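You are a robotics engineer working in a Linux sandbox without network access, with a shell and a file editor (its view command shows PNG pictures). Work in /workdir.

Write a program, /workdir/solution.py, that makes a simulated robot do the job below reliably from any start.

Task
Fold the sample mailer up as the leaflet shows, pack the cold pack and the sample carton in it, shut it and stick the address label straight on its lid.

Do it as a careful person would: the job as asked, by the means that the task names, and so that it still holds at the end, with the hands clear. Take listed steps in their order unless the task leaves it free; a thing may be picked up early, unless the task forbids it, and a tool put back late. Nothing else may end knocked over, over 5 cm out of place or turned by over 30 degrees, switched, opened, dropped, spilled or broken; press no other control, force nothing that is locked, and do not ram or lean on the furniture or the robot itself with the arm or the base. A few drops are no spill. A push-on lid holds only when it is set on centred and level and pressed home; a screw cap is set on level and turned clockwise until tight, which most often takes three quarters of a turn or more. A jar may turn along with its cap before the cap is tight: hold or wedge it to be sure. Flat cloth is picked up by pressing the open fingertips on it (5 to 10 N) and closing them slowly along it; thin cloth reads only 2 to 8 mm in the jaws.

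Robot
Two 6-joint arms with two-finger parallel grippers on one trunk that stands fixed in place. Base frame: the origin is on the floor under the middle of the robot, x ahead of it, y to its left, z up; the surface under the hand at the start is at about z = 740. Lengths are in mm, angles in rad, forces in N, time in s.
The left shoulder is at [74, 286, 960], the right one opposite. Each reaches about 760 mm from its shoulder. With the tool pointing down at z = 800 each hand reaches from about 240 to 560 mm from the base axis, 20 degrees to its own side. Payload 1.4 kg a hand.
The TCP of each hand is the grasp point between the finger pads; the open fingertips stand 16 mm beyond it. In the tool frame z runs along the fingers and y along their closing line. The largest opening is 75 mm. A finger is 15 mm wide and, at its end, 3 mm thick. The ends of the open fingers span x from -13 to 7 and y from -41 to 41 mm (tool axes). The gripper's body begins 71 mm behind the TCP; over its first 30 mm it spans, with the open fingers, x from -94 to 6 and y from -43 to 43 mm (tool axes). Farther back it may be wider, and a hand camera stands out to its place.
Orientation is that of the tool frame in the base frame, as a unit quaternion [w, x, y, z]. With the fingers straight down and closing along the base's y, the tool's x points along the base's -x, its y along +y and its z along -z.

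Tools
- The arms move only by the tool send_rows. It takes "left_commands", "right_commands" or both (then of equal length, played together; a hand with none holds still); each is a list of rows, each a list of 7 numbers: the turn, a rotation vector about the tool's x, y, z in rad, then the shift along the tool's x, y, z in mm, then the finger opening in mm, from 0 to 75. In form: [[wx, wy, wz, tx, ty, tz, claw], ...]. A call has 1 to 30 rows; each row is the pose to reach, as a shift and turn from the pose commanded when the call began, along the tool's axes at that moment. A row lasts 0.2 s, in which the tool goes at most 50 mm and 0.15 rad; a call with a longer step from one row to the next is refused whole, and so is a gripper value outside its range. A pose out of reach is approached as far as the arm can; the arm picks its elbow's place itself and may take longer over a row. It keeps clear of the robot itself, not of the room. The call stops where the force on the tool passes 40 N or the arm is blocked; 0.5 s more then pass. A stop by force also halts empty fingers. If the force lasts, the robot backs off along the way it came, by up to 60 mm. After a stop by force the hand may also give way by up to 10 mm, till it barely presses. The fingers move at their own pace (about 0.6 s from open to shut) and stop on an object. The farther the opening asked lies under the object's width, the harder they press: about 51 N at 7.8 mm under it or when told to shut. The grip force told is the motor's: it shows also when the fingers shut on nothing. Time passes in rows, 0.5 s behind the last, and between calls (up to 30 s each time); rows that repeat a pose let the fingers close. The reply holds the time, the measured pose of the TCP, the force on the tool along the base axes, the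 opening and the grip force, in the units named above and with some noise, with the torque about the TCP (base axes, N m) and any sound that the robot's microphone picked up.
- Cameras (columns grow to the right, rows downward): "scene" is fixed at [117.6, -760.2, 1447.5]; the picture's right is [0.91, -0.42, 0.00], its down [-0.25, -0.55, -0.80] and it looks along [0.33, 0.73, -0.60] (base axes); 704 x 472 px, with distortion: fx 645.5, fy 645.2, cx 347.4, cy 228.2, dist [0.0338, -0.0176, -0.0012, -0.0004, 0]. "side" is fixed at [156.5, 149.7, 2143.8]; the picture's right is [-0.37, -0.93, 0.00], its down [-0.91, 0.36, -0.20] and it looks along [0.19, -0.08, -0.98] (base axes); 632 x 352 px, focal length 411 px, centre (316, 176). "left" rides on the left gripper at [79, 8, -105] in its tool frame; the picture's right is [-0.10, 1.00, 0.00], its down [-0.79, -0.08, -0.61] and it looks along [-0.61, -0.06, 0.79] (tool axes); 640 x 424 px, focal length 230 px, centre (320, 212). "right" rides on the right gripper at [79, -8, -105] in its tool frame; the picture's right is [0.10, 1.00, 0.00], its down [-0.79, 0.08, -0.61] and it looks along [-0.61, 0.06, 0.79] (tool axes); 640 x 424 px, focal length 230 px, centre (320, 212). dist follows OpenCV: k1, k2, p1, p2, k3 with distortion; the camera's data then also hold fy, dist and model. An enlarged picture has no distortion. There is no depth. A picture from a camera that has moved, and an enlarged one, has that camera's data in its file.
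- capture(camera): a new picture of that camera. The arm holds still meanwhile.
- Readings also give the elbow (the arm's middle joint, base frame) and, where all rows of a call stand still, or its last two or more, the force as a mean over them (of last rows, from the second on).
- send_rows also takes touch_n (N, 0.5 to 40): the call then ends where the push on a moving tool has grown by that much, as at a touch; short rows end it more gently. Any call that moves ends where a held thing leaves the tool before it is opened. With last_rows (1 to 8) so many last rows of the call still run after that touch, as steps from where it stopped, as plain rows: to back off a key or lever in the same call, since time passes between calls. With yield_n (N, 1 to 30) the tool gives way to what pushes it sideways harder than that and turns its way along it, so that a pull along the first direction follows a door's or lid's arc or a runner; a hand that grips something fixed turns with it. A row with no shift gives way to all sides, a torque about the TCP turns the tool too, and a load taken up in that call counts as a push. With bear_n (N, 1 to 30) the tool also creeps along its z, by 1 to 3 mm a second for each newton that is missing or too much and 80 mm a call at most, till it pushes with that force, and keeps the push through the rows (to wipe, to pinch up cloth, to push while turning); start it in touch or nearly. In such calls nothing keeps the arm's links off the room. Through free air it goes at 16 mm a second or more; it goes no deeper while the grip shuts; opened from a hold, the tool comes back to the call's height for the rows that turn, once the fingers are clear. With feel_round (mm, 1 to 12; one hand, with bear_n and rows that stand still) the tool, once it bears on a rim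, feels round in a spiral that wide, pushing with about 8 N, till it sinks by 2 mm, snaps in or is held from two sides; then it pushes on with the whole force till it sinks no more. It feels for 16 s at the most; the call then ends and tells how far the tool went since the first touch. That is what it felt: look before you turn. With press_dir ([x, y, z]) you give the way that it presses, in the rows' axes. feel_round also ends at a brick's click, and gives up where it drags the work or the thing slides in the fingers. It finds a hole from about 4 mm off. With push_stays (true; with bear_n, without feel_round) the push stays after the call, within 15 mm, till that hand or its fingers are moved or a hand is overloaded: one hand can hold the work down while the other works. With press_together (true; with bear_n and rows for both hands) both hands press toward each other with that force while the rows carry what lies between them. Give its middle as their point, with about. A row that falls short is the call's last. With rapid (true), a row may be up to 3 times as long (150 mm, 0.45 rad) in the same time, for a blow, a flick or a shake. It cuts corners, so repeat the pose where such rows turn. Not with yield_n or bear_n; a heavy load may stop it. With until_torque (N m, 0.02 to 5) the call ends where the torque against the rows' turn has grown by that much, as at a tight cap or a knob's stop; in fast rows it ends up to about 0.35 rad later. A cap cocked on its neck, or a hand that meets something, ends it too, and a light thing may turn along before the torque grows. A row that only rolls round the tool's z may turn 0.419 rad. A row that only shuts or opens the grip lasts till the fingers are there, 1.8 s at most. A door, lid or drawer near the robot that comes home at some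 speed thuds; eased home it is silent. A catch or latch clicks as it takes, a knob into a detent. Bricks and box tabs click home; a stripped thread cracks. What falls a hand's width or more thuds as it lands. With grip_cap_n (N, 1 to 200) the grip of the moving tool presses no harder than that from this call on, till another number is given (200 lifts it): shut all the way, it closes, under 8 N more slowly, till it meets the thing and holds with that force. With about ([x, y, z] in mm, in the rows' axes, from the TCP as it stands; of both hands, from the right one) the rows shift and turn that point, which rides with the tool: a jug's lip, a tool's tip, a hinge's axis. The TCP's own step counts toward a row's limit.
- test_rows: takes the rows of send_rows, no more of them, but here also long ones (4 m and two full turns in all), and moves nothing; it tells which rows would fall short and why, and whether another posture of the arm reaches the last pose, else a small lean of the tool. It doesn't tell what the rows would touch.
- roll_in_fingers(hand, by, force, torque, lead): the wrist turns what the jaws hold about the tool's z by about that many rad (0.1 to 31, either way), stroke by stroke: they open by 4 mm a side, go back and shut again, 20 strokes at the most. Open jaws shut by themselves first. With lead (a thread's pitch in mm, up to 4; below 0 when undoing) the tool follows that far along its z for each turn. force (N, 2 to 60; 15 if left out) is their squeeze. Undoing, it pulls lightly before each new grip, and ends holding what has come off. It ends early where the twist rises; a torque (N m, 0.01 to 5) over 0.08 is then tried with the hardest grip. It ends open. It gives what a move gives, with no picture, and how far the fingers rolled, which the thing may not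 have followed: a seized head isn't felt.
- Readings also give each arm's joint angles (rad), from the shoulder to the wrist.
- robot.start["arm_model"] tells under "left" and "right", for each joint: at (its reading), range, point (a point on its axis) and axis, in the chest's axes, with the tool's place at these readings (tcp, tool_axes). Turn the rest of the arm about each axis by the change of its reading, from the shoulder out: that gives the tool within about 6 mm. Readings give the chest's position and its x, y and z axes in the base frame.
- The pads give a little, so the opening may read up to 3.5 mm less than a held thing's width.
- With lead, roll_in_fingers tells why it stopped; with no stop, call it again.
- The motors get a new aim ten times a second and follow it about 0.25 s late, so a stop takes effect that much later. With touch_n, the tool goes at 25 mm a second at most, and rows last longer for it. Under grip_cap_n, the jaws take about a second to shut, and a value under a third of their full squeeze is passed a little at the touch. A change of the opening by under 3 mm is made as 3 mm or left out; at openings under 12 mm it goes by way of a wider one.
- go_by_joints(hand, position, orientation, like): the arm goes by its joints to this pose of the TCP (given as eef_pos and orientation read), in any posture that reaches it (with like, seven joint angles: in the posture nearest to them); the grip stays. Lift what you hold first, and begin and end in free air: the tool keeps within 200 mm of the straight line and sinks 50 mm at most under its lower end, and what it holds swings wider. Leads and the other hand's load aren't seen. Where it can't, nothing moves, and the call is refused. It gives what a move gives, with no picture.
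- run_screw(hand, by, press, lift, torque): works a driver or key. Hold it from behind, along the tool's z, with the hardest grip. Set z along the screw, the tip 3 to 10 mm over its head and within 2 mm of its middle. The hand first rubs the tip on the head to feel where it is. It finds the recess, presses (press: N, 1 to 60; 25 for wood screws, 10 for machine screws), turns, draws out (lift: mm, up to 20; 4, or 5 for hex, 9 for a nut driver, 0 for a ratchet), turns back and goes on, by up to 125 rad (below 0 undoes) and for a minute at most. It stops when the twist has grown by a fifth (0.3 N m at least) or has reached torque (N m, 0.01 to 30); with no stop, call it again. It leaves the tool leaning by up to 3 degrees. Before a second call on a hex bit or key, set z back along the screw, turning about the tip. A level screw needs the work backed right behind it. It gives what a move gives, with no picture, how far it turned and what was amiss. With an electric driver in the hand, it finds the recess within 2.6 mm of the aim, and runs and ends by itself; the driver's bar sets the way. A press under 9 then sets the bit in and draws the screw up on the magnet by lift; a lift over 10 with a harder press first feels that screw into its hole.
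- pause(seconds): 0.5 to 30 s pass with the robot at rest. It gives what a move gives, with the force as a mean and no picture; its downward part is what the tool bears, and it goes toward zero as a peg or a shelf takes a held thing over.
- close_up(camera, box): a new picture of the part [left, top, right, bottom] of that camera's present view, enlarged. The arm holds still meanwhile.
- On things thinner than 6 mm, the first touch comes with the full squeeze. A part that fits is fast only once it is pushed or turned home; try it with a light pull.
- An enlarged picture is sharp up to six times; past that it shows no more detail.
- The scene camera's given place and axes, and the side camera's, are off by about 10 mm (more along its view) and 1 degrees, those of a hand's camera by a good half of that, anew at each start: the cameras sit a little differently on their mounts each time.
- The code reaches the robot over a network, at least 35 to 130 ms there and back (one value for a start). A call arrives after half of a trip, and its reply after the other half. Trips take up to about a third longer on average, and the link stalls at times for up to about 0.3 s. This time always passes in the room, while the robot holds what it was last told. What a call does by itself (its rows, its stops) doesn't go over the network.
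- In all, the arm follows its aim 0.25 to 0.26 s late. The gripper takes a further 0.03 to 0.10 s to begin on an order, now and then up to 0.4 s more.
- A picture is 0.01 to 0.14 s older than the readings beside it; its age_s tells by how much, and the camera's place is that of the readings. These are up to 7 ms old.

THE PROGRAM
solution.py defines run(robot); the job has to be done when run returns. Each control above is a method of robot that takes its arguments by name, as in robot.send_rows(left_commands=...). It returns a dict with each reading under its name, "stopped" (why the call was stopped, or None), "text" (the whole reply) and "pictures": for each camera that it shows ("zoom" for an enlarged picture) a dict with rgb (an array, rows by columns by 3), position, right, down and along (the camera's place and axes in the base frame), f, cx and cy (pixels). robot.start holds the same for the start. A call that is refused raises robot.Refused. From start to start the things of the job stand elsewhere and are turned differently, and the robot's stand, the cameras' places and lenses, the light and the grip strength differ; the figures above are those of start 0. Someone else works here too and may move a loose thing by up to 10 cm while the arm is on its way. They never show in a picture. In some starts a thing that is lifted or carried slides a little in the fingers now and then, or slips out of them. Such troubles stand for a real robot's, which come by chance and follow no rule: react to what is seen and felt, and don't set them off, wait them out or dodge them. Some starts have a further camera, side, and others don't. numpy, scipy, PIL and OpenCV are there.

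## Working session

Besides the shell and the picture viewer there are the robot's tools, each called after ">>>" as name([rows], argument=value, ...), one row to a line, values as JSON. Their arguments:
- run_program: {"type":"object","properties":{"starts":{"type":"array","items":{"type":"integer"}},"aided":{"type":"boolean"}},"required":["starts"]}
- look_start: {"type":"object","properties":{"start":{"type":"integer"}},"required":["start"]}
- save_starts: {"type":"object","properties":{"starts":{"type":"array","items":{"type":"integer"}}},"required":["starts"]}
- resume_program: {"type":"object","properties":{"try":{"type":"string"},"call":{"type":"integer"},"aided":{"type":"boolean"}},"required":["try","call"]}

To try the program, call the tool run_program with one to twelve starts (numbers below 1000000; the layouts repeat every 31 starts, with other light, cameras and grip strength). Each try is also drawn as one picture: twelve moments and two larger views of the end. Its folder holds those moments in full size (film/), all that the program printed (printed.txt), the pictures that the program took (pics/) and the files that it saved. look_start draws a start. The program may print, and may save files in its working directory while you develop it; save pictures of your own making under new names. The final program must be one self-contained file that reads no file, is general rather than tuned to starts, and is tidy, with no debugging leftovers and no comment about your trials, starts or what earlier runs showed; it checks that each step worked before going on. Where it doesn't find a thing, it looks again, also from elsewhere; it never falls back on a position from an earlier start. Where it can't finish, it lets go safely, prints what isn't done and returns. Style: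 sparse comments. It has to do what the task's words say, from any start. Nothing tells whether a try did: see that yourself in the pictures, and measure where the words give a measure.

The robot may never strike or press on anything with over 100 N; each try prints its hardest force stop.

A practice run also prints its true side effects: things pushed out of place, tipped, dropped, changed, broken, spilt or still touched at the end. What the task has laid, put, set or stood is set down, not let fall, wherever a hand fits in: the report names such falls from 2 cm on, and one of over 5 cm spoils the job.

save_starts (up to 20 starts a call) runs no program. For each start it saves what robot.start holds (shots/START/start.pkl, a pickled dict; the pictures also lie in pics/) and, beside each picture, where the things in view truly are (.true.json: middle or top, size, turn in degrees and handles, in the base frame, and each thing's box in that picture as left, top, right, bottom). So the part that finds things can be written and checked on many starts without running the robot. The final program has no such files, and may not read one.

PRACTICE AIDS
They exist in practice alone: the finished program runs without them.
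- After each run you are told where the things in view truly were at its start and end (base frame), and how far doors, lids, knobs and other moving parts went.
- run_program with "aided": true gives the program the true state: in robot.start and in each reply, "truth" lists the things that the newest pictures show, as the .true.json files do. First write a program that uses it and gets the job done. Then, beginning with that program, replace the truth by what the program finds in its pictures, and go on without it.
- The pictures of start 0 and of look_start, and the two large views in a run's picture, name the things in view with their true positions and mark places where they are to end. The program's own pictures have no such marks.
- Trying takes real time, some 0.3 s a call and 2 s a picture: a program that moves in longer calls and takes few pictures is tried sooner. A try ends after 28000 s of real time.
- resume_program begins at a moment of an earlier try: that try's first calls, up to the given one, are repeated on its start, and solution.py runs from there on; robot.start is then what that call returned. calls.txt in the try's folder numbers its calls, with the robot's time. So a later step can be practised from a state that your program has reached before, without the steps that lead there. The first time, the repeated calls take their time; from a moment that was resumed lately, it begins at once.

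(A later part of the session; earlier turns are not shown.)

```bash
cd /workdir && cat src/i_fold.py
```

```text
# ---------------------------------------------------------------- folding

LIFTED = "left back ear"
BLANK_HOLD = tool((-40, 80, CARD), 42, 31)
FLOOR_HOLD = tool((-58, -25, CARD), 20, 40, -30)


def ear_grip(front=0.0, back=0.0):
    """The left hand's grip on the back ear, with the creases before it at these angles."""
    angles = {LIFTED: np.interp(front, (20, 60), (32, 21)), "back": back}
    return hinged(-59, front) @ frame(LIFTED, angles) @ tool((-99, 92, CARD / 2), -5, 90, 90)


def lift_ear(b):
    """Walks the ear up by its edge, so that a finger fits under it."""
    def edge(angle, out, up=0):
        return raised(tool(spot(LIFTED, {LIFTED: angle}, -140.4 - out, 84, 0), 0, 8, 90), up)

    def inward(angle):
        return 6 * frame(LIFTED, {LIFTED: angle})[:3, 0]

    down = -2.5 * UP
    b.approach("left", 0, edge(0, 16, 50), to(edge(0, 16, 15), 20), to(edge(0, 16, -1), 5), to(force=down))
    b.do("left", [to(edge(0, 2, -1), 4, down + (2.5, 0, 0)), to(force=down + (4.5, 0, 0)), to(force=inward(0) + down / 2, hold=1),
                  to(force=inward(0)), *[to(edge(k, 2), 3, inward(k)) for k in (9, 18, 27, 36, 45)],
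                  to(edge(45, 8), 8), to(edge(45, 22), 10), to(edge(22, 28, 20), 20)], braced=True)
    b.bent(LIFTED, 24)


@insisting("the back ear could not be gripped", 4)
def take_ear(b, hand="left"):
    if b.angles[LIFTED] < 12:
        if not b.held():
            b.hold("right", BLANK_HOLD, 18)
        lift_ear(b)
        b.look([hand], LIFTED)
    grip = ear_grip()
    wide = shift(*12 * grip[:3, 1] * np.sign(grip[2, 1])) @ grip
    b.approach("left", 34, shift(-62, 0, 25) @ wide, to(shift(-58, 0, 0) @ wide, 10), to(wide, 8))
    b.do("left", [to(grip, 4, claw=0, hold=3)])
    if b.pinches("left"):
        b.angles[LIFTED] = 32
        b.lift_off("right")
        return True
    b.let_go("left", 34, 60)
    b.look(["left"], LIFTED)
    return False


@insisting("the front wall does not stay up")
def crease_front(b):
    """Holds the front wall down and swings the rest of the blank up about its crease."""
    def lifted(k):
        return ear_grip(front=k), rx(k), (b.moment("front", k) + 40 * np.cos(np.radians(k))) / 151 * UP

    if not b.pinches("left"):
        b.let_go("left", 34, 60)
        take_ear(b)
    b.hold("right", tool((-20, -88, CARD), 30, 32, -30), 12)
    b.sweep("left", [[lifted(k) for k in ks] for ks in ((10, 20, 30), (40, 50, 60), (70, 78))], 12)
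    b.bent("front", 78)
    b.do("left", [to(ear_grip(front=k), 15) for k in (68, 58, 48, 38)])
    held = b.goal("right")
    b.do("right", b.eased("right") + [to(hinged(-59, -15) @ backed(held, 20), 8), to(raised(backed(held, 60), 30), 20)])
    b.do("left", [to(ear_grip(front=k), 12) for k in (28, 18, 8, 0)])
    b.look(["right"], "front")
    return b.angles["front"] > 22


@insisting("the back wall does not lift")
def lever_back(b):
    """Levers the back wall up by its ear, so that a finger fits under it."""
    def levered(k):
        return ear_grip(back=k), rx(k), 0.8 * b.moment("back", k) / 34 * UP

    if not b.pinches("left"):
        take_ear(b)
    b.hold("right", FLOOR_HOLD, 18)
    b.sweep("left", [[levered(15), levered(30)], [levered(44)]], 3)
    b.bent("back", 44)
    rest = ear_grip(back=b.angles["back"])
    b.do("left", [to(rest, 4), to(claw=24, hold=2), to(backed(rest, 50), 10)], braced=True)
    b.angles[LIFTED] = 17
    b.look(["left"], "back", LIFTED)
    return b.angles["back"] > 10


def back_push(b, angle, drag=None):
    """The stage of a sweep that has the back wall at this angle."""
    y, slope = np.interp(angle, (55, 114), (122, 118)), np.interp(angle, (35, 48, 90, 114, 158), (24, 19, 19, 25, 37))
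    drag = np.interp(angle, (45, 80, 124, 140, 158), (0, 0.3, 0.35, 0.3, 0.15)) if drag is None else drag
    force = (b.moment("back", angle) + 35 * np.cos(np.radians(angle)) + 56 * max(0, angle - 135)) / (y - 59)
    return against("back" if y < 122 else "lid", {"back": angle}, -66, y, 5, 90 - slope, 90), rx(angle), force * vec(0, -drag, 1)


def behind_back(b, angle):
    return shift(0, 15, 0) @ back_push(b, angle - 4)[0]


def aside(T, distance, height=0):
    """The pushing finger drawn out to the side, with the hand swung round toward the front."""
    return shift(-distance, 0, height) @ about(T[:3, 3], rz(distance / 5)) @ T


def release_back(b, angle):
    """Lets the back wall spring back from this angle."""
    b.bent("back", angle + 2)
    clear = behind_back(b, b.angles["back"] - 6)
    easing = [back_push(b, k, 0.2) for k in np.arange(angle - 13, b.angles["back"], -14)]
    b.do("left", [to(T, 10, R @ push) for T, R, push in easing]
         + [to(clear, 8), to(aside(clear, 110), 20), to(aside(clear, 130, 60), 30)], braced=True)
    b.lift_off("right", 70)
    b.look(HANDS, "back", "lid", "left back ear", "right back ear")


@insisting("the back wall does not come up")
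def raise_back(b):
    """Slips a finger under the back wall and bends that over until the lid nears the holding hand."""
    def under(x, z):
        return tool((x, 122, z), 5, 63, 90)

    if not b.rig.arms["right"].force.any():
        b.hold("right", FLOOR_HOLD, 18)
    mouth = under(-115, 4)
    b.approach("left", 0, aside(mouth, 60, 26), to(aside(mouth, 35), 10), to(mouth, 8))
    b.do("left", [to(under(-85, 4), 6, (1, 0, 0.3)), to(under(-64, 7), 5, (1.5, 0, 1))])
    b.sweep("left", [[back_push(b, k) for k in ks] for ks in ((35,), (45, 55), (68, 80), (92, 104), (114,), (114,))])
    release_back(b, 114)
    return b.angles["back"] > 42


@insisting("the back wall does not stay up")
def crease_back(b):
    """Bends the back wall on and keeps it there until it takes a set, with the mailer held beside the lid's way."""
    fetch(b, 18)
    rest = min(75, b.angles["back"])
    start = behind_back(b, rest)
    b.hold("right", tool((-184, 0, CARD), 45, 18, 45), 25)
    b.approach("left", 0, aside(start, 110), to(start, 12))
    strokes = (rest + 5, (rest + 90) / 2, 85), (100, 112), (124, 134), (142, 147), (151,), (151,)
    b.sweep("left", [[back_push(b, k) for k in ks] for ks in strokes])
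    b.rig.wait(30)
    b.bent("back", 168)
    release_back(b, 151)
    return b.angles["back"] > 78


def front_grip(angle, slant=0.0):
    """The grip on the front wall at this angle, or the hand astride it while it leans out farther by the slant."""
    height = min(33, 62 * np.cos(np.radians(slant)) - 20)
    out = 62 * np.sin(np.radians(slant)) + height * np.tan(np.radians(slant))
    return hinged(-59, 90 - angle) @ tool((-42, -59 - out / 2, height), 0, 36)


@insisting("the front wall could not be gripped")
def take_front(b, hand):
    """Grips the front wall, stands it upright and holds the mailer down by it."""
    angle = max(84, b.angles["front"])
    slant = min(60, angle - b.angles["front"])
    around = front_grip(angle, slant)
    b.approach(hand, 38 + slant / 4, backed(around, 70), to(backed(around, 35), 15), to(around, 8))
    righting = [to(front_grip(angle, k), 4, claw=5 + k / 2, hold=1) for k in np.arange(slant, 15, -11)]
    if b.do(hand, righting + [to(front_grip(angle), 4, -4 * UP, claw=0, hold=4)]) and b.pinches(hand):
        b.do(hand, [to(front_grip(90.5), 4, -6 * UP, hold=2)])
        b.angles["front"] = 90
        return True
    b.let_go(hand, 38)
    b.look([hand], "front")
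    return False


def pull_to_site(b):
    def room_for(hand):
        return min(ease(hand, [M @ for_hand(hand, front_grip(86))], b.room.solids() + mailer_solids(M, b.angles), hull(38, 72))
                   for M in (b.M, b.sites[b.stage]))

    front, hand = b.angles["front"], best((room_for(hand) + 0.1 * SIDE[hand], hand) for hand in HANDS)[1]
    take_front(b, hand)
    b.shove(hand, 6)
    b.do(hand, [to(front_grip(max(80, front)), 4, -3 * UP)])
    b.let_go(hand, 38)
    b.angles["front"] = front
    b.look(HANDS, "front")


def fetch(b, within):
    """Brings an open mailer that no hand holds to its site, if it lies farther off than this."""
    if not b.fetching and b.angles["lid"] < 45 and b.off_site(within):
        b.fetching = True
        try:
            push_to_site(b) if b.angles["front"] < 15 else pull_to_site(b)
        finally:
            b.fetching = False


def raise_walls(b):
    b.hold("right", BLANK_HOLD, 18)
    b.look(["left"])
    lift_ear(b)
    take_ear(b)
    b.move_on("left", take_ear, 0)
    crease_front(b)
    lever_back(b)
    raise_back(b)
    b.next_stage()
    crease_back(b)
    take_front(b, "left")
    b.look(["right"], "front")


@insisting("an ear does not stay in")
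def fold_ear(b, hand, wall):
    """Presses an ear flat against its wall, twice, so that it springs back to a right angle."""
    ear, model = f"{hand} {wall} ear", f"left {wall} ear"
    end = 172 if wall == "back" else 166

    def pushed(k, share=1.0):
        angles = {**b.angles, model: k}
        if wall == "back":
            y, attitude = np.interp(k, (90, 140), (72, 66)), (np.interp(k, (0, 90, 165), (0, 30, 45)), 55, 75)
        else:
            y, attitude = -76, (np.interp(k, (0, 90, 165), (-10, 15, 6)), 45, 85)
        push = share * b.moment(ear, k) / 42 * vec(0.2, 0, 1)
        return against(model, angles, -127, y, *attitude), frame(model, angles)[:3, :3], push

    start = pushed(np.clip(b.angles[ear] - 18, -30, -22))[0]
    start[2, 3] = max(start[2, 3], 6)
    b.approach(hand, 0, raised(backed(start, 60), 30), to(backed(start, 40), 20), to(start, 10))
    strokes = (0, 20, 40), (60, 80, 100), (120, 140), (155, end), (end, 145, 130, 145, 160, end), (end,)
    b.sweep(hand, [[pushed(k) for k in ks] for ks in strokes], 8)
    back = [pushed(*stage) for stage in ((145, 0.4), (120, 0.2), (95, 0), (70, 0))]
    b.do(hand, [to(T, 12, R @ push) for T, R, push in back] + [to(raised(backed(back[-1][0], 50), 30), 20)], braced=True)
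    b.bent(ear, end - 4)
    if wall == "back":
        b.angles["back"] = min(b.angles["back"], 70)
    b.look([hand], ear)
    return b.angles[ear] > 78


def stand_back(b, hand):
    """Draws the back wall upright again by its ear, which turns in a light grip."""
    def grip(angle):
        return tool(spot(LIFTED, {"back": angle, LIFTED: 90}, -122, 76), 0, 0, 90, 40)

    start = grip(b.angles["back"])
    b.approach(hand, 32, backed(start, 95), to(backed(start, 45), 15), to(start, 7, hold=1))
    b.do(hand, [to(claw=0, hold=8)], grip_cap_n=8)
    if b.pinches(hand):
        pulls = (77, 3.7, 0), (84, 5, 0), (91, 6, 2), (93, 9, 15)
        b.do(hand, [to(grip(k), 3, rx(k) @ vec(0, -0.9, 0.4) * force, hold=hold)
                    for k, force, hold in pulls if k > b.angles["back"]], braced=True)
        b.angles["back"] = 86
    b.let_go(hand, 32, 95)
    b.look([hand], f"{hand} back ear")


def fold_ears(b):
    """Each hand folds the ears on its side while the other one holds the front wall."""
    for hand in ("right", "left"):
        b.move_on(other(hand), take_front)
        for wall in ("back", "front"):
            fold_ear(b, hand, wall)
        if hand == "right":
            take_front(b, "right")
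            b.let_go("left", 38)
            b.look(["left"])


def wall_grip(z, gap=9.4, tilt=0):
    """The hand astride a side wall, its outer finger on the outer face."""
    return tool((gap / 2 - 89.8, -12, z), 0, tilt, 90, 19)


@insisting("a side wall could not be gripped")
def take_wall(b, hand):
    b.approach(hand, 30, backed(wall_grip(18), 80), to(wall_grip(18), 8))
    if b.do(hand, [to(claw=0, hold=4), to(force=-10 * UP, hold=1)]) and b.pinches(hand):
        return True
    b.let_go(hand)
    b.look([hand])
    return False


def seat_tabs(b, hand):
    """Draws the inner wall down in a light grip until its tabs click into the floor."""
    for grip, push in ((7, 14), (7, 14), (10, 19), (12, 22)):
        b.do(hand, [to(claw=0, hold=7)], grip_cap_n=grip)
        b.do(hand, [to(wall_grip(12), 2, -0.85 * push * UP, hold=1), to(wall_grip(6), 2, -push * UP, hold=2)])
        if "click" in b.rig.heard:
            break
        b.do(hand, [to(force=-3 * UP), to(claw=17, hold=3), to(wall_grip(22), 4, hold=1)], grip_cap_n=200)
        b.do(hand, [to(claw=0, hold=5)])
    b.do(hand, [to(force=-10 * UP, claw=0, hold=4)], grip_cap_n=200)
    return "click" in b.rig.heard


def press_top(b, hand):
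    b.hold(hand, tool((-82.5, -2, 67), 0, 0, 0, 12), 25)
    b.lift_off(hand)


def get_under(b, hand):
    """Slips the shut fingers under a flat side wall, while the other hand tips the mailer."""
    holder, under = other(hand), tool((-195, -12, 6), 0, 46, 90, 19)
    held = b.goal(holder)
    b.travel(hand, b.place(hand, shift(-40, 0, 45) @ under), 0)
    b.do(holder, [to(force=-4 * UP), to(about((-88, 0, 0), ry(-8)) @ held, 5, hold=1)])
    b.do(hand, [to(shift(-38, 0, 0) @ under, 12), to(under, 8)], free=True)
    b.do(holder, [to(held, 5), to(force=-12 * UP, hold=1)])
    b.angles[hand + " outer"] = 6
    b.look([], hand + " outer")


def right_again(b, hand):
    """Stands up a side wall that has sprung half open, with one finger outside it and the other over the inner wall."""
    def astride(angle, gap, tilt, out=0):
        T = tool(spot("left outer", {"left outer": angle}, -126, -12, -out), 0, tilt, 90, 19)
        return shift(*gap / 2 * T[:3, 1] * np.sign(T[0, 1])) @ T

    start = astride(b.angles[hand + " outer"], 75, 52, 12)
    b.approach(hand, 75, backed(start, 70), to(start, 10))
    stages = (65, 75, 50), (88, 68, 46), (90, 56, 42), (90, 44, 36)
    b.do(hand, [to(astride(k, gap, tilt), 5, (k / 25, 0, 0), gap) for k, gap, tilt in stages], braced=True)


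@insisting("a side wall does not lock")
def roll_side(b, hand):
    """Raises the outer wall, rolls the inner one in over the ears and keeps hold of both."""
    outer, top, inner = (f"{hand} {part}" for part in ("outer", "top", "inner"))

    def pushed(up, over, tilt, gap=0, s=25, pull=0.0):
        angles = {"left outer": up, "left top": over / 2, "left inner": over / 2}
        place = ("left inner", angles, -158.1 - s, -12)
        T = against(*place, 0, tilt, 90, 19) if up + over < 190 else tool(spot(*place, 0), 0, tilt, 90, 19)
        raising = b.moment(outer, up) / (s + 3 + 63 * np.cos(np.radians(over))) if over < 30 else 0
        force = max(b.moment(top, over / 2) / (s + 3), raising)
        return shift(*-gap / 2 * T[:3, 1] * np.sign(T[0, 1])) @ T, frame("left inner", angles)[:3, :3], force * vec(-pull, 0, 1)

    if b.angles[outer] < 25:
        for _ in range(4):
            if b.angles["back"] < (81.5 if hand == "left" else 76):
                with contextlib.suppress(Miss):
                    stand_back(b, hand)
        get_under(b, hand)
        b.sweep(hand, [[pushed(20, 3, 46, s=40), pushed(35, 6, 45, s=40), pushed(50, 14, 45, s=30)],
                       [pushed(65, 24, 44), pushed(80, 40, 40)]], 8)
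        T, R, push = pushed(80, 40, 40, 44)
        b.do(hand, [to(between(b.goal(hand), T, i / 4), 8, R @ push, claw=11 * i) for i in (1, 2, 3, 4)])
        b.sweep(hand, [[pushed(88, 62, 34, 44, pull=0.2), pushed(90, 90, 26, 44, pull=0.3)]], 7)
    else:
        right_again(b, hand)
    b.sweep(hand, [[pushed(90, 110, 20, 44, 28, 0.2), pushed(90, 128, 14, 44, 32)]], 7)
    b.do(hand, [to(wall_grip(28, 44, 6), 4, -3 * UP), to(wall_grip(18, 44), 4, -2 * UP, hold=1)])
    b.rig.heard = ""
    for _ in range(3):
        closing = [to(wall_grip(18, gap), 3, claw=gap) for gap in (36, 28, 20) if gap < b.gap(hand)]
        if b.do(hand, closing + [to(wall_grip(18), 3, claw=0, hold=4)]):
            break
    b.angles.update(dict.fromkeys((outer, top, inner, f"{hand} front ear", f"{hand} back ear"), 90))
    if not seat_tabs(b, hand):
        b.let_go(hand, 44, 100)
        b.look([hand], outer, inner, "back")
        if b.angles[outer] < 80:
            b.angles.update({top: 30, inner: 30})
            b.look([hand], outer, top, inner)
            return False
        press_top(b, hand)
        take_wall(b, hand)
    b.angles.update(dict.fromkeys((outer, inner, "front", "back"), 90))
    return True


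def roll_sides(b):
    roll_side(b, "left")
    b.let_go("right", 38)
    b.look(["right"], "right front ear", "right back ear")
    b.move_on("left", take_wall)
    roll_side(b, "right")
    b.let_go("right")
    b.move_on("left", take_wall)
    b.let_go("left")
    b.look(HANDS, "lid")
    for hand in HANDS:
        press_top(b, hand)
        b.lookout(hand)
    walls = "front", "back", "left outer", "right outer"
    b.look(HANDS, "lid", *walls)
    if min(b.angles[wall] for wall in walls) < 80:
        raise Trouble("the walls have sprung open")
    b.angles.update(dict.fromkeys(walls, 90))
    b.look([], "lid")
```

```bash
cd /workdir && ls runs/109_start98 runs/109_start98/pics | tail -120 | tr '\n' ' '; cat runs/109_start98/printed.txt; cat runs/109_start128/printed.txt
```

```text
640_zoom.json 640_zoom.png 647_zoom.json 647_zoom.png 648_zoom.json 648_zoom.png 649_zoom.json 649_zoom.png 650_zoom.json 650_zoom.png 656_zoom.json 656_zoom.png 657_zoom.json 657_zoom.png 658_zoom.json 658_zoom.png 659_zoom.json 659_zoom.png 665_zoom.json 665_zoom.png 666_zoom.json 666_zoom.png 667_zoom.json 667_zoom.png 668_zoom.json 668_zoom.png 673_zoom.json 673_zoom.png 674_zoom.json 674_zoom.png 675_zoom.json 675_zoom.png 676_zoom.json 676_zoom.png 679_zoom.json 679_zoom.png 680_zoom.json 680_zoom.png 681_zoom.json 681_zoom.png 682_zoom.json 682_zoom.png 704_zoom.json 704_zoom.png 705_zoom.json 705_zoom.png 706_zoom.json 706_zoom.png 707_zoom.json 707_zoom.png 710_zoom.json 710_zoom.png 711_zoom.json 711_zoom.png 712_zoom.json 712_zoom.png 721_zoom.json 721_zoom.png 722_zoom.json 722_zoom.png 723_zoom.json 723_zoom.png 724_zoom.json 724_zoom.png 727_zoom.json 727_zoom.png 728_zoom.json 728_zoom.png 729_zoom.json 729_zoom.png 739_zoom.json 739_zoom.png 740_zoom.json 740_zoom.png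 741_zoom.json 741_zoom.png 742_zoom.json 742_zoom.png 745_zoom.json 745_zoom.png 746_zoom.json 746_zoom.png 747_zoom.json 747_zoom.png 756_zoom.json 756_zoom.png 757_zoom.json 757_zoom.png 758_zoom.json 758_zoom.png 759_zoom.json 759_zoom.png 762_zoom.json 762_zoom.png 763_zoom.json 763_zoom.png 764_zoom.json 764_zoom.png 773_zoom.json 773_zoom.png 774_zoom.json 774_zoom.png 775_zoom.json 775_zoom.png 776_zoom.json 776_zoom.png 780_zoom.json 780_zoom.png 781_zoom.json 781_zoom.png 782_zoom.json 782_zoom.png 791_zoom.json 791_zoom.png 792_zoom.json 792_zoom.png 793_zoom.json 793_zoom.png 794_zoom.json 794_zoom.png Stopped: the lid does not shut. Not done: shutting the lid; sticking the label on.
Stopped: the mailer could not be held down. Not done: rolling the side walls in; packing; folding the lid's flaps; shutting the lid; sticking the label on.
```

```bash
cd /workdir && ls runs/109_start98/pics | awk -F_ '$1>=565 && $1<=635' | grep png | tr '\n' ' '; echo; sed -n 565,632p runs/109_start98/calls.txt | cut -c1-260; cat dev/mont.py
```

```text
565_zoom.png 566_zoom.png 567_zoom.png 568_zoom.png 569_zoom.png 570_zoom.png 571_zoom.png 574_left.png 579_zoom.png 588_zoom.png 589_zoom.png 590_zoom.png 591_left.png 597_zoom.png 598_zoom.png 599_zoom.png 601_zoom.png 603_left.png 608_zoom.png 613_zoom.png 614_zoom.png 615_zoom.png 616_left.png 624_zoom.png 625_zoom.png 626_zoom.png 628_zoom.png 630_zoom.png 631_zoom.png 632_zoom.png 633_zoom.png 
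565 1083.4 s send_rows
566 1086.1 s send_rows
567 1089.5 s send_rows
568 1093.5 s send_rows
569 1093.5 s close_up
570 1093.6 s close_up
571 1093.7 s close_up
572 1094.7 s send_rows
573 1094.7 s close_up
574 1100.4 s send_rows
575 1100.5 s close_up
576 1100.6 s close_up
577 1100.6 s close_up
578 1100.7 s close_up
579 1103.3 s send_rows
580 1104.9 s send_rows
581 1107.5 s send_rows
582 1107.5 s close_up
583 1107.6 s close_up
584 1107.8 s close_up
585 1107.8 s close_up
586 1111.4 s send_rows
587 1112.8 s send_rows
588 1116.5 s send_rows
589 1118.1 s send_rows
590 1123.7 s send_rows
591 1126.4 s send_rows
592 1126.5 s close_up
593 1126.6 s close_up
594 1126.7 s close_up
595 1126.8 s close_up
596 1131.5 s send_rows
597 1132.9 s send_rows
598 1137.5 s send_rows
599 1139.1 s send_rows
600 1142.7 s send_rows
601 1142.8 s close_up
602 1142.9 s close_up
603 1143.0 s close_up
604 1143.0 s close_up
605 1145.5 s send_rows
606 1146.9 s send_rows
607 1151.3 s send_rows
608 1153.1 s send_rows
609 1153.2 s close_up
610 1153.3 s close_up
611 1153.4 s close_up
612 1153.5 s close_up
613 1159.5 s send_rows
614 1165.5 s send_rows
615 1168.2 s send_rows
616 1172.0 s send_rows
617 1172.1 s close_up
618 1172.2 s close_up
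619 1172.3 s close_up
620 1172.4 s close_up
621 1180.6 s send_rows
622 1184.3 s send_rows
623 1184.4 s close_up
624 1184.5 s close_up
625 1184.5 s close_up
626 1184.6 s close_up
627 1186.1 s send_rows
628 1187.0 s send_rows
629 1189.2 s send_rows
630 1194.7 s send_rows
631 1196.3 s send_rows
632 1202.9 s send_rows
import sys,cv2,numpy as np
# mont.py out cols scale gamma files...
out,cols,sc,g=sys.argv[1],int(sys.argv[2]),float(sys.argv[3]),float(sys.argv[4])
ims=[]
for f in sys.argv[5:]:
    im=cv2.imread(f); im=(255*(im/255.)**g).astype(np.uint8)
    im=cv2.resize(im,None,fx=sc,fy=sc,interpolation=cv2.INTER_AREA if sc<1 else cv2.INTER_CUBIC)
    cv2.putText(im,f.split('/')[-1][:-4],(4,14),0,0.5,(0,255,255),1);ims.append(im)
H=max(i.shape[0] for i in ims);W=max(i.shape[1] for i in ims)
rows=(len(ims)+cols-1)//cols
M=np.zeros((H*rows,W*cols,3),np.uint8)
for k,i in enumerate(ims): M[k//cols*H:k//cols*H+i.shape[0],k%cols*W:k%cols*W+i.shape[1]]=i
cv2.imwrite(out,M)
```

```bash
cd /workdir && cat src/g_bench.py src/k_shut.py src/m_run.py
```

```text
# ---------------------------------------------------------------- working on the mailer

# N mm a degree that the creases take while they spring.
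STIFF = {"front": 5.5, "back": 5.5, "lid": 4.7, "tuck": 4.4, "ear": 1.7, "outer": 3.5, "top": 3.5, "inner": 3.5, "wing": 3.2}
FINGER = np.array([(x, s * (3 + 0.2 * d), -d) for d in range(0, 50, 2) for s in (-1, 1) for x in (7, 0, -8 - 0.2 * d)], float)


def insisting(failure, tries=3):
    """Makes a step that tells whether it has worked be repeated until it has."""
    def wrap_step(step):
        @functools.wraps(step)
        def repeated(*args):
            for _ in range(tries):
                with contextlib.suppress(Miss):
                    if step(*args):
                        return
            raise Trouble(failure)
        return repeated
    return wrap_step


def other(hand):
    return HANDS[hand == "left"]


def hinged(y, angle):
    return about((0, y, 0), rx(angle))


def against(panel, angles, x, y, *attitude):
    """The pose in which the shut fingers touch the panel's outer face at this place."""
    T = tool(spot(panel, angles, x, y, 0), *attitude)
    F = frame(panel, angles)
    points, outline = tf(inv(F) @ T, FINGER), PANELS[panel][3].astype(np.float32)
    depth = max([z for x, y, z in points if cv2.pointPolygonTest(outline, (x, y), False) >= 0], default=0)
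    return shift(*(-depth * F[:3, 2])) @ T


class Bench:
    """Moves given in the mailer's frame for the left hand; the right hand makes their mirror image."""

    def __init__(self, robot):
        self.rig, self.room = Rig(robot), Room()
        self.M, self.angles = None, dict.fromkeys(CREASES, 0.0)
        self.survey, self.things = Survey(self.rig), {}
        self.stages, self.sites, self.swept, self.stage = None, None, None, 0
        self.watching, self.pull, self.fetching = set(), 2.0, False

    def moment(self, crease, angle):
        """What it takes to bend a crease this far from where it rests."""
        return STIFF[crease.split()[-1]] * max(0, min(angle - self.angles[crease], 0.443 * angle + 5))

    def bent(self, crease, angle):
        """Notes the set that a crease keeps after being bent this far."""
        self.angles[crease] = max(self.angles[crease], 0.557 * (angle - 9))

    def axes(self, hand):
        return self.M[:3, :3] * (SIDE[hand], 1, 1)

    def place(self, hand, T):
        return self.M @ for_hand(hand, T)

    def tip(self, hand):
        return for_hand(hand, inv(self.M) @ self.rig.tip(hand))

    def goal(self, hand):
        return for_hand(hand, inv(self.M) @ self.rig.arms[hand].goal)

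    def gap(self, hand):
        return self.rig.arms[hand].gap

    def pinches(self, hand):
        """Whether the shut fingers have card between them."""
        return self.rig.arms[hand].claw == 0 and 1 < self.gap(hand) < 12

    def do(self, hand, legs, free=False, braced=False, **options):
        """Follows legs; when braced, the other hand pushes back as it holds the mailer."""
        legs = [(None if T is None else self.place(hand, T), step, self.axes(hand) @ force, claw, hold)
                for T, step, force, claw, hold in legs]
        return self.rig.follow(hand, legs, free, other(hand) if braced else None, **options)

    def solids(self, hand, but=None):
        """All that this hand has to keep clear of."""
        return [TABLETOP] + self.room.solids(but) + mailer_solids(self.M, self.angles) + self.rig.arms[other(hand)].solids()

    def carry(self, hand, T, load=None, claw=None):
        """Takes the hand through free air to a pose given in the base frame; tells whether it has got there."""
        arm, idle, self.watching = self.rig.arms[hand], self.watching - {hand}, set()
        for watcher in idle:
            self.travel(watcher, park(watcher))
        if arm.astray:
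            with contextlib.suppress(self.rig.robot.Refused):
                self.rig.jump(hand, arm.goal)
        arm.trim, gap = np.zeros(6), round(max(arm.gap, claw or 0))
        way = plan_way(hand, arm.goal, T, self.solids(hand), gap, load)
        done = self.rig.follow(hand, [to(P, 0, claw=claw) for P in way] + [to()], free=True)
        if abs(arm.command - arm.q).max() > 0.07:
            arm.goal, arm.astray, done = arm.true(), True, False
        return done

    def travel(self, hand, T, claw=None):
        there = max(apart(T, self.rig.arms[hand].goal)) < 0.01 and claw in (None, self.rig.arms[hand].claw)
        if not (there or self.carry(hand, T, claw=claw) or self.carry(hand, T, claw=claw)):
            raise Trouble(f"the {hand} hand was stopped on its way")

    def held(self):
        return any(arm.force.any() or self.pinches(hand) for hand, arm in self.rig.arms.items())

    def lies_still(self):
        """Whether the cameras, as they now stand, show the mailer where it was."""
        M, _, share = fit_mailer(self.pictures(35), self.M, self.angles, ())
        distance, turn = apart(M, self.M)
        return share > 0.52 and distance < 5 and turn < 0.045

    def approach(self, hand, claw, start, *legs):
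        """Travels to a pose in the mailer's frame, makes sure that the mailer is still there, and goes on in free air."""
        for last in (False, True):
            if not self.held():
                fetch(self, 35)
            self.travel(hand, self.place(hand, start), claw)
            if last or self.held() or self.lies_still():
                break
            self.look([hand])
        if not self.do(hand, legs, free=True) or apart(self.tip(hand), self.goal(hand))[0] > 12:
            self.do(hand, [to(leg[0], 12) for leg in legs[-2::-1] if leg[0] is not None] + [to(start, 15)])
            self.look([hand])
            raise Miss(f"something is in the {hand} hand's way")

    def eased(self, hand):
        """Legs that take the push off."""
        return [to(force=self.axes(hand).T @ self.rig.arms[hand].force * 0.4), to()]

    def hold(self, hand, T, force):
        """Sets the shut fingers down at T and bears on it; where they slip off, they come down farther in."""
        self.lift_off(hand)
        for _ in range(3):
            with contextlib.suppress(Miss):
                self.approach(hand, 0, raised(T, 45), to(raised(T, 12), 20, hold=1))
                self.rig.settle(hand, 2)
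                borne = self.do(hand, [to(T, 4), to(force=-force / 2 * UP), to(force=-force * UP, hold=1)])
                sunk = T[2, 3] - self.tip(hand)[2, 3]
                if borne and sunk < 18:
                    return sunk
                self.do(hand, [to(self.tip(hand)), to(raised(self.tip(hand), sunk + 30), 12)])
                T = shift(2.5, 0, 0) @ T
        raise Trouble("the mailer could not be held down")

    def lift_off(self, hand, height=30):
        if self.rig.arms[hand].force.any():
            self.do(hand, self.eased(hand) + [to(raised(self.goal(hand), height), 12)])

    def let_go(self, hand, claw=30, distance=75):
        self.do(hand, self.eased(hand) + [to(claw=claw, hold=3), to(backed(self.goal(hand), distance), 12)], grip_cap_n=200)

    def sweep(self, hand, stages, step=5):
        """Follows stages of (pose, panel axes, push in those axes), adding what the push falls short."""
        extra = np.zeros(3)
        for stage in stages:
            self.do(hand, [to(T, step, R @ (push + extra)) for T, R, push in stage], braced=True)
            _, R, push = stage[-1]
            short = R.T @ self.axes(hand).T @ self.rig.shortfall(hand)
            extra = np.clip(extra + 0.8 * short, (-2, -2, -0.6 * push[2]), (2, 2, 2 + 0.6 * push[2]))

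    def next_stage(self):
        self.stage += 1

    def off_site(self, within):
        distance, turn = apart(self.M, self.sites[self.stage])
        return max(distance, 180 * turn) > within

    def shove(self, hand, press=12):
        """Takes the mailer to its site with the hand that grips it; tells whether the hand still has it."""
        site = self.sites[self.stage]
        for _ in range(2):
            if self.off_site(9) and self.pinches(hand):
                self.travel(other(hand), park(other(hand)))
                grip = pose(self.goal(hand)[:3, :3], self.tip(hand)[:3, 3])
                there = for_hand(hand, inv(self.M) @ site @ for_hand(hand, grip))
                self.do(hand, self.eased(hand) + [to(raised(grip, 5), 3), to(raised(there, 5), 7, hold=1)])
                self.M = site if self.pinches(hand) else between(self.M, site, 0.5)
                if self.pinches(hand):
                    self.rig.settle(hand, 2)
                    self.do(hand, [to(grip, 3, hold=1), to(force=-press * UP, hold=1)])
                    self.look([other(hand)])
        return self.pinches(hand)

    def move_on(self, hand, take, press=12):
        """Brings the mailer to the site of the next stage. Where it slips from the hand, it is taken anew."""
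        self.next_stage()
        for _ in range(3):
            if self.shove(hand, press):
                return self.do(hand, [to(force=-press * UP, hold=1)])
            self.let_go(hand, 38)
            self.look(HANDS, "front")
            take(self, hand)
        raise Trouble("the mailer slips from the fingers")

    def lookout(self, hand, headings=(15, 30, 0, 45)):
        """Takes the hand to where its camera sees the mailer from the side and above."""
        options = [(0.1, park(hand))]
        for k, heading in enumerate(headings):
            for back, height in ((105, 215), (140, 200), (70, 250), (200, 190)):
                T = self.place(hand, shift(0, 20, 0) @ pose(rz(heading)) @ tool((-back, 0, height), 0, 22))
                options.append((ease(hand, [T], self.solids(hand), hull(60)) - k / 30 - abs(back - 105) / 700, T))
        T, watching, self.watching = best(options)[1], self.watching, set()
        if apart(T, self.rig.arms[hand].goal)[0] > 30:
            self.carry(hand, T, claw=60)
        self.watching = watching | {hand}

    def pictures(self, room, loose=()):
        sprung = {**self.angles, "lid": 0} if "lid" in loose else self.angles
        shapes = [mailer_points(self.M, angles) for angles in (self.angles, sprung)]
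        points = np.vstack([np.vstack(shapes) + d for d in room * np.vstack([np.eye(3), -np.eye(3)[:2]])])
        return [view for view in (self.rig.zoom(name, points) for name in (*HANDS, *self.rig.mounts)) if view]

    def look(self, hands, *loose):
        """Finds the mailer's place and angles anew; the hands named are free to go and look.

        With no hand free, unclear pictures leave all as it was expected.
        """
        for far, headings in ((False, (15, 30, 0, 45)), (True, (15, 30, 0, 45)), (True, (60, 75, 45))):
            for hand in hands:
                self.lookout(hand, headings)
            M, angles, share = fit_mailer(self.pictures(130 if far else 35, loose), self.M, self.angles, loose, far)
            if share > 0.52:
                self.M, self.angles = M, angles
            if share > 0.52 or not hands:
                return
        raise Trouble("the mailer does not lie as expected")


class StandIn:
    """A rig that moves nothing, on which all goes well, and which notes the poses asked of it."""

    def __init__(self):
        self.arms, self.poses, self.heard = {hand: Arm(hand) for hand in HANDS}, [], ""
        for hand, arm in self.arms.items():
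            arm.goal = park(hand)

    def follow(self, hand, legs, *_, **__):
        arm = self.arms[hand]
        for T, _, force, claw, _ in legs:
            arm.goal, arm.claw = arm.goal if T is None else T, arm.claw if claw is None else claw
            arm.force, arm.gap, self.heard = force, max(arm.claw, CARD), "click"
            if not any(h == hand and max(apart(P, arm.goal) * vec(1, 100)) < 14 for h, P, _ in self.poses):
                self.poses.append((hand, arm.goal, round(arm.claw)))
        return True

    def tip(self, hand):
        return self.arms[hand].goal

    def shortfall(self, _):
        return np.zeros(3)

    def settle(self, *_):
        pass

    def wait(self, _):
        pass


class Rehearsal(Bench):
    """Goes through the folding without the robot, to learn the poses of each stage and the room that it takes."""

    def __init__(self, steps):
        self.rig, self.M, self.angles, self.stage = StandIn(), np.eye(4), dict.fromkeys(CREASES, 0.0), 0
        self.stages, self.fetching = [(self.rig.poses, mailer_points(self.M, self.angles))], False
        for step in steps:
            step(self)

    def next_stage(self):
        self.rig.poses = [(hand, arm.goal, round(arm.claw)) for hand, arm in self.rig.arms.items() if arm.force.any()]
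        self.stages.append((self.rig.poses, mailer_points(self.M, self.angles)))

    def off_site(self, _):
        return False

    def shove(self, *_):
        return True

    def lies_still(self):
        return True

    def travel(self, hand, T, claw=None):
        self.rig.follow(hand, [to(T, claw=claw)])

    def lookout(self, *_):
        pass

    def look(self, *_):
        pass


# ---------------------------------------------------------------- shutting the lid

@insisting("the lid could not be gripped")
def hold_lid(b):
    grip = frame("lid", b.angles) @ inv(frame("lid", {"back": 90})) @ tool((-62, 59, 122), 0, 70)
    b.approach("right", 40, backed(grip, 95), to(grip, 12, hold=1))
    b.do("right", [to(claw=0, hold=4)])
    held = b.pinches("right")
    if not held:
        b.let_go("right", 40, 95)
    b.look(["left"], "lid")
    return held


def flap_leg(b, crease, angle):
    """The leg that brings a flap of the lid to this angle with one finger, the other one behind the lid."""
    model = crease.replace("right", "left")
    angles, gap = {**b.angles, model: angle}, np.interp(angle, (80, 115, 140, 172), (75, 52, 38, 8))
    x, y, tilt, lever = (-48, 278.8, 64, 42) if crease == "tuck" else (-114.7, 174, 70, 38)
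    T = tool(spot(model, angles, x, y, 0), np.interp(angle, (40, 140), (20, 0)), tilt)
    T = T @ shift(0, gap / 2 + np.interp(angle, (0, 60, 120), (7, 3, 0)), 0)
    force = b.moment(crease, angle) / lever * np.interp(angle, (115, 140), (1, 0))
    return to(T, 9, frame(model, angles)[:3, 2] * force, claw=gap)


FLAP_STAGES = (0, 20, 40, 60, 70, 80, 90, 102, 115, 128, 140, 156)


def fold_flap(b, hand, crease):
    """Bends a flap toward the lid and keeps both between the fingers. The left wing is pinched flat, for a firm hold."""
    end = {"tuck": 122, "left wing": 172, "right wing": 155}[crease]
    start = flap_leg(b, crease, min(-28, b.angles[crease] - 20))[0]
    b.approach(hand, 75, backed(start, 50), to(start, 15))
    b.do(hand, [flap_leg(b, crease, k) for k in FLAP_STAGES if k < end - 5], braced=True)
    T, _, push, claw, _ = flap_leg(b, crease, end)
    b.do(hand, [to(T, 5, push - UP, claw if end < 170 else 0, hold=4)])
    b.angles[crease] = end


def release_flap(b, hand, crease):
    """Lets the flap spring back slowly, so that it keeps its set."""
    end, rest = b.angles[crease], 0.557 * b.angles[crease]
    legs = [flap_leg(b, crease, k) for k in FLAP_STAGES[::-1] if rest - 30 < k < end - 5]
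    b.do(hand, [to(T, 6, claw=claw, hold=1) for T, _, _, claw, _ in legs] + [to(backed(legs[-1][0], 55), 20)])
    b.angles[crease] = rest


@insisting("the lid's flaps do not stay in")
def fold_flaps(b):
    """Folds the wings square. The tuck flap is left wider, for its spring is what keeps the lid shut."""
    fresh = b.angles["right wing"] < 35
    if fresh:
        hold_lid(b)
    else:
        fold_flap(b, "right", "right wing")
    if b.angles["tuck"] < 52:
        fold_flap(b, "left", "tuck")
        release_flap(b, "left", "tuck")
        b.look(["left"], "tuck", "lid")
    fold_flap(b, "left", "left wing")
    if fresh:
        b.let_go("right", 40, 95)
        b.look([])
        fold_flap(b, "right", "right wing")
    b.look([])
    for hand in HANDS:
        release_flap(b, hand, hand + " wing")
    b.look(HANDS, "lid", "tuck", "left wing", "right wing")
    return min(b.angles["left wing"], b.angles["right wing"]) > 76 and b.angles["tuck"] > 50


def lower_lid(b):
    """Lowers the lid with its tuck flap pinched inward, so that this passes behind the front wall."""
    hinge = vec(0, 59, 64.5)

    def normal(angle):
        return frame("lid", {"back": 90, "lid": angle})[:3, 2]

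    def on_lid(angle, radius, gap, force, lean=0, more=0, hold=0):
        T = tool(spot("lid", {"back": 90, "lid": angle}, -22, 122.2 + radius, 0), 0, 14, 0, lean)
        return to(T @ shift(0, -gap / 2, 0), 7, force * normal(angle) + more, gap, hold)

    def astride(angle, tuck, wider=0, hold=0):
        """One finger on the lid and one on the flap, with the push that the two creases take."""
        angles = {"back": 90, "lid": angle, "tuck": tuck}
        contact = spot("tuck", angles, -22, 271, 0)
        span = spot("lid", angles, -22, 200, 0) - contact
        push = frame("tuck", angles)[:3, 2] * b.moment("tuck", tuck) / 34
        force = (b.moment("lid", angle) - np.cross(contact - hinge, push)[0]) / 77.8
        lean = np.degrees(np.arctan2(span[2], span[1]))
        return on_lid(angle, 77.8, min(75, np.linalg.norm(span) + wider), force, lean, push, hold)

    def touch():
        _, y, z = tf(b.tip("left"), (0, b.gap("left") / 2, 0)) - hinge
        return np.degrees(np.arctan2(-y, z)), np.hypot(y, z)

    b.hold("right", tool((-84, -25, 66), 0, 62, 90), 12)
    start = on_lid(min(0, b.angles["lid"]) - 8, 100, 75, 0)[0]
    b.approach("left", 75, backed(start, 50), to(start, 12))
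    creasing = (0, 1), *((k, 2.5) for k in range(10, 71, 10)), (55, 1), (35, 0)
    b.do("left", [on_lid(k, 100, 75, force) for k, force in creasing], braced=True)
    b.bent("lid", 70)
    rest, first = min(80, b.angles["tuck"]), np.clip(b.angles["lid"], 48, 53)
    over, *_, gap, _ = astride(first - 6, rest, 16)
    b.do("left", [to(backed(over, 25), 12, claw=gap), to(over, 7)], free=True)
    b.rig.settle("left")
    b.do("left", [astride(first, rest, 8)], braced=True)
    pinching = [astride(first, k) for k in (80, 95, 110, 122)] + [astride(first, 122, -4, hold=3)]
    b.do("left", pinching, braced=True, grip_cap_n=14)
    if b.gap("left") > 44:
        b.do("left", [to(over, 6, claw=75), to(backed(over, 70), 12)], grip_cap_n=200)
        b.lift_off("right")
        return
    b.do("left", [astride(k, 122, -4) for k in np.linspace(first, 70, 5)[1:]], braced=True)
    (angle, radius), lean = touch(), np.degrees(np.arcsin(b.tip("left")[2, 1]))
    b.do("left", [on_lid(angle, radius, b.gap("left") + 8, 2.2, lean - 8), on_lid(angle + 1, radius, 52, 2.6, 12),
                  on_lid(angle + 3, radius, 70, 3, 4), on_lid(80, radius, 75, 4, 2)], braced=True, grip_cap_n=200)
    b.lift_off("right")
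    b.do("left", [on_lid(90, radius, 75, 6), to(force=-10 * UP, hold=2)])
    b.lift_off("left", 80)
    b.angles.update({"lid": 88, "tuck": 90})


@insisting("the lid does not shut", 5)
def shut_lid(b):
    if b.angles["lid"] < 68:
        lower_lid(b)
        b.look(HANDS, "lid", "tuck")
    if b.angles["lid"] < 68:
        return False
    home = b.hold("left", tool((-10, -42, 66), 0, 14), 16) > -1.5
    b.lift_off("left")
    b.angles.update({"lid": 91 if home else 82, "tuck": 89})
    b.look(HANDS)
    return home


# ---------------------------------------------------------------- the job

STEPS = [
    ("finding the things", survey_room),
    ("choosing where to work", choose_sites),
    ("laying the blank out", place_blank),
    ("raising the front and back walls", raise_walls),
    ("folding the ears in", fold_ears),
    ("rolling the side walls in", roll_sides),
    ("packing", pack_goods),
    ("folding the lid's flaps", fold_flaps),
    ("shutting the lid", shut_lid),
    ("sticking the label on", stick_label),
]


def withdraw(b):
    """Lets go of what the hands hold and takes them clear."""
    if b.rig.arms["left"].claw == 0 and b.gap("left") > 40:
        put_down(b)
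    for hand in HANDS:
        if b.rig.arms[hand].force.any() or b.pinches(hand):
            b.let_go(hand, 40, 60)
    with contextlib.suppress(Trouble):
        b.travel("right", park("right"), 75)
    for hand in HANDS:
        b.travel(hand, park(hand), 75)


def run(robot):
    b, todo = Bench(robot), list(STEPS)
    try:
        while todo:
            todo[0][1](b)
            todo.pop(0)
    except (Trouble, robot.Refused) as trouble:
        print(f"Stopped: {trouble}. Not done: {'; '.join(name for name, _ in todo)}.")
    try:
        withdraw(b)
    except (Trouble, robot.Refused) as trouble:
        print(f"The hands are not parked: {trouble}.")
```

```bash
cd /workdir && P=runs/109_start98/pics; python dev/mont.py tmp/m1.png 3 0.75 0.8 $P/574_left.png $P/579_zoom.png $P/591_left.png $P/601_zoom.png $P/603_left.png $P/608_zoom.png $P/616_left.png $P/628_zoom.png $P/597_zoom.png
```

```text
(no output)
```

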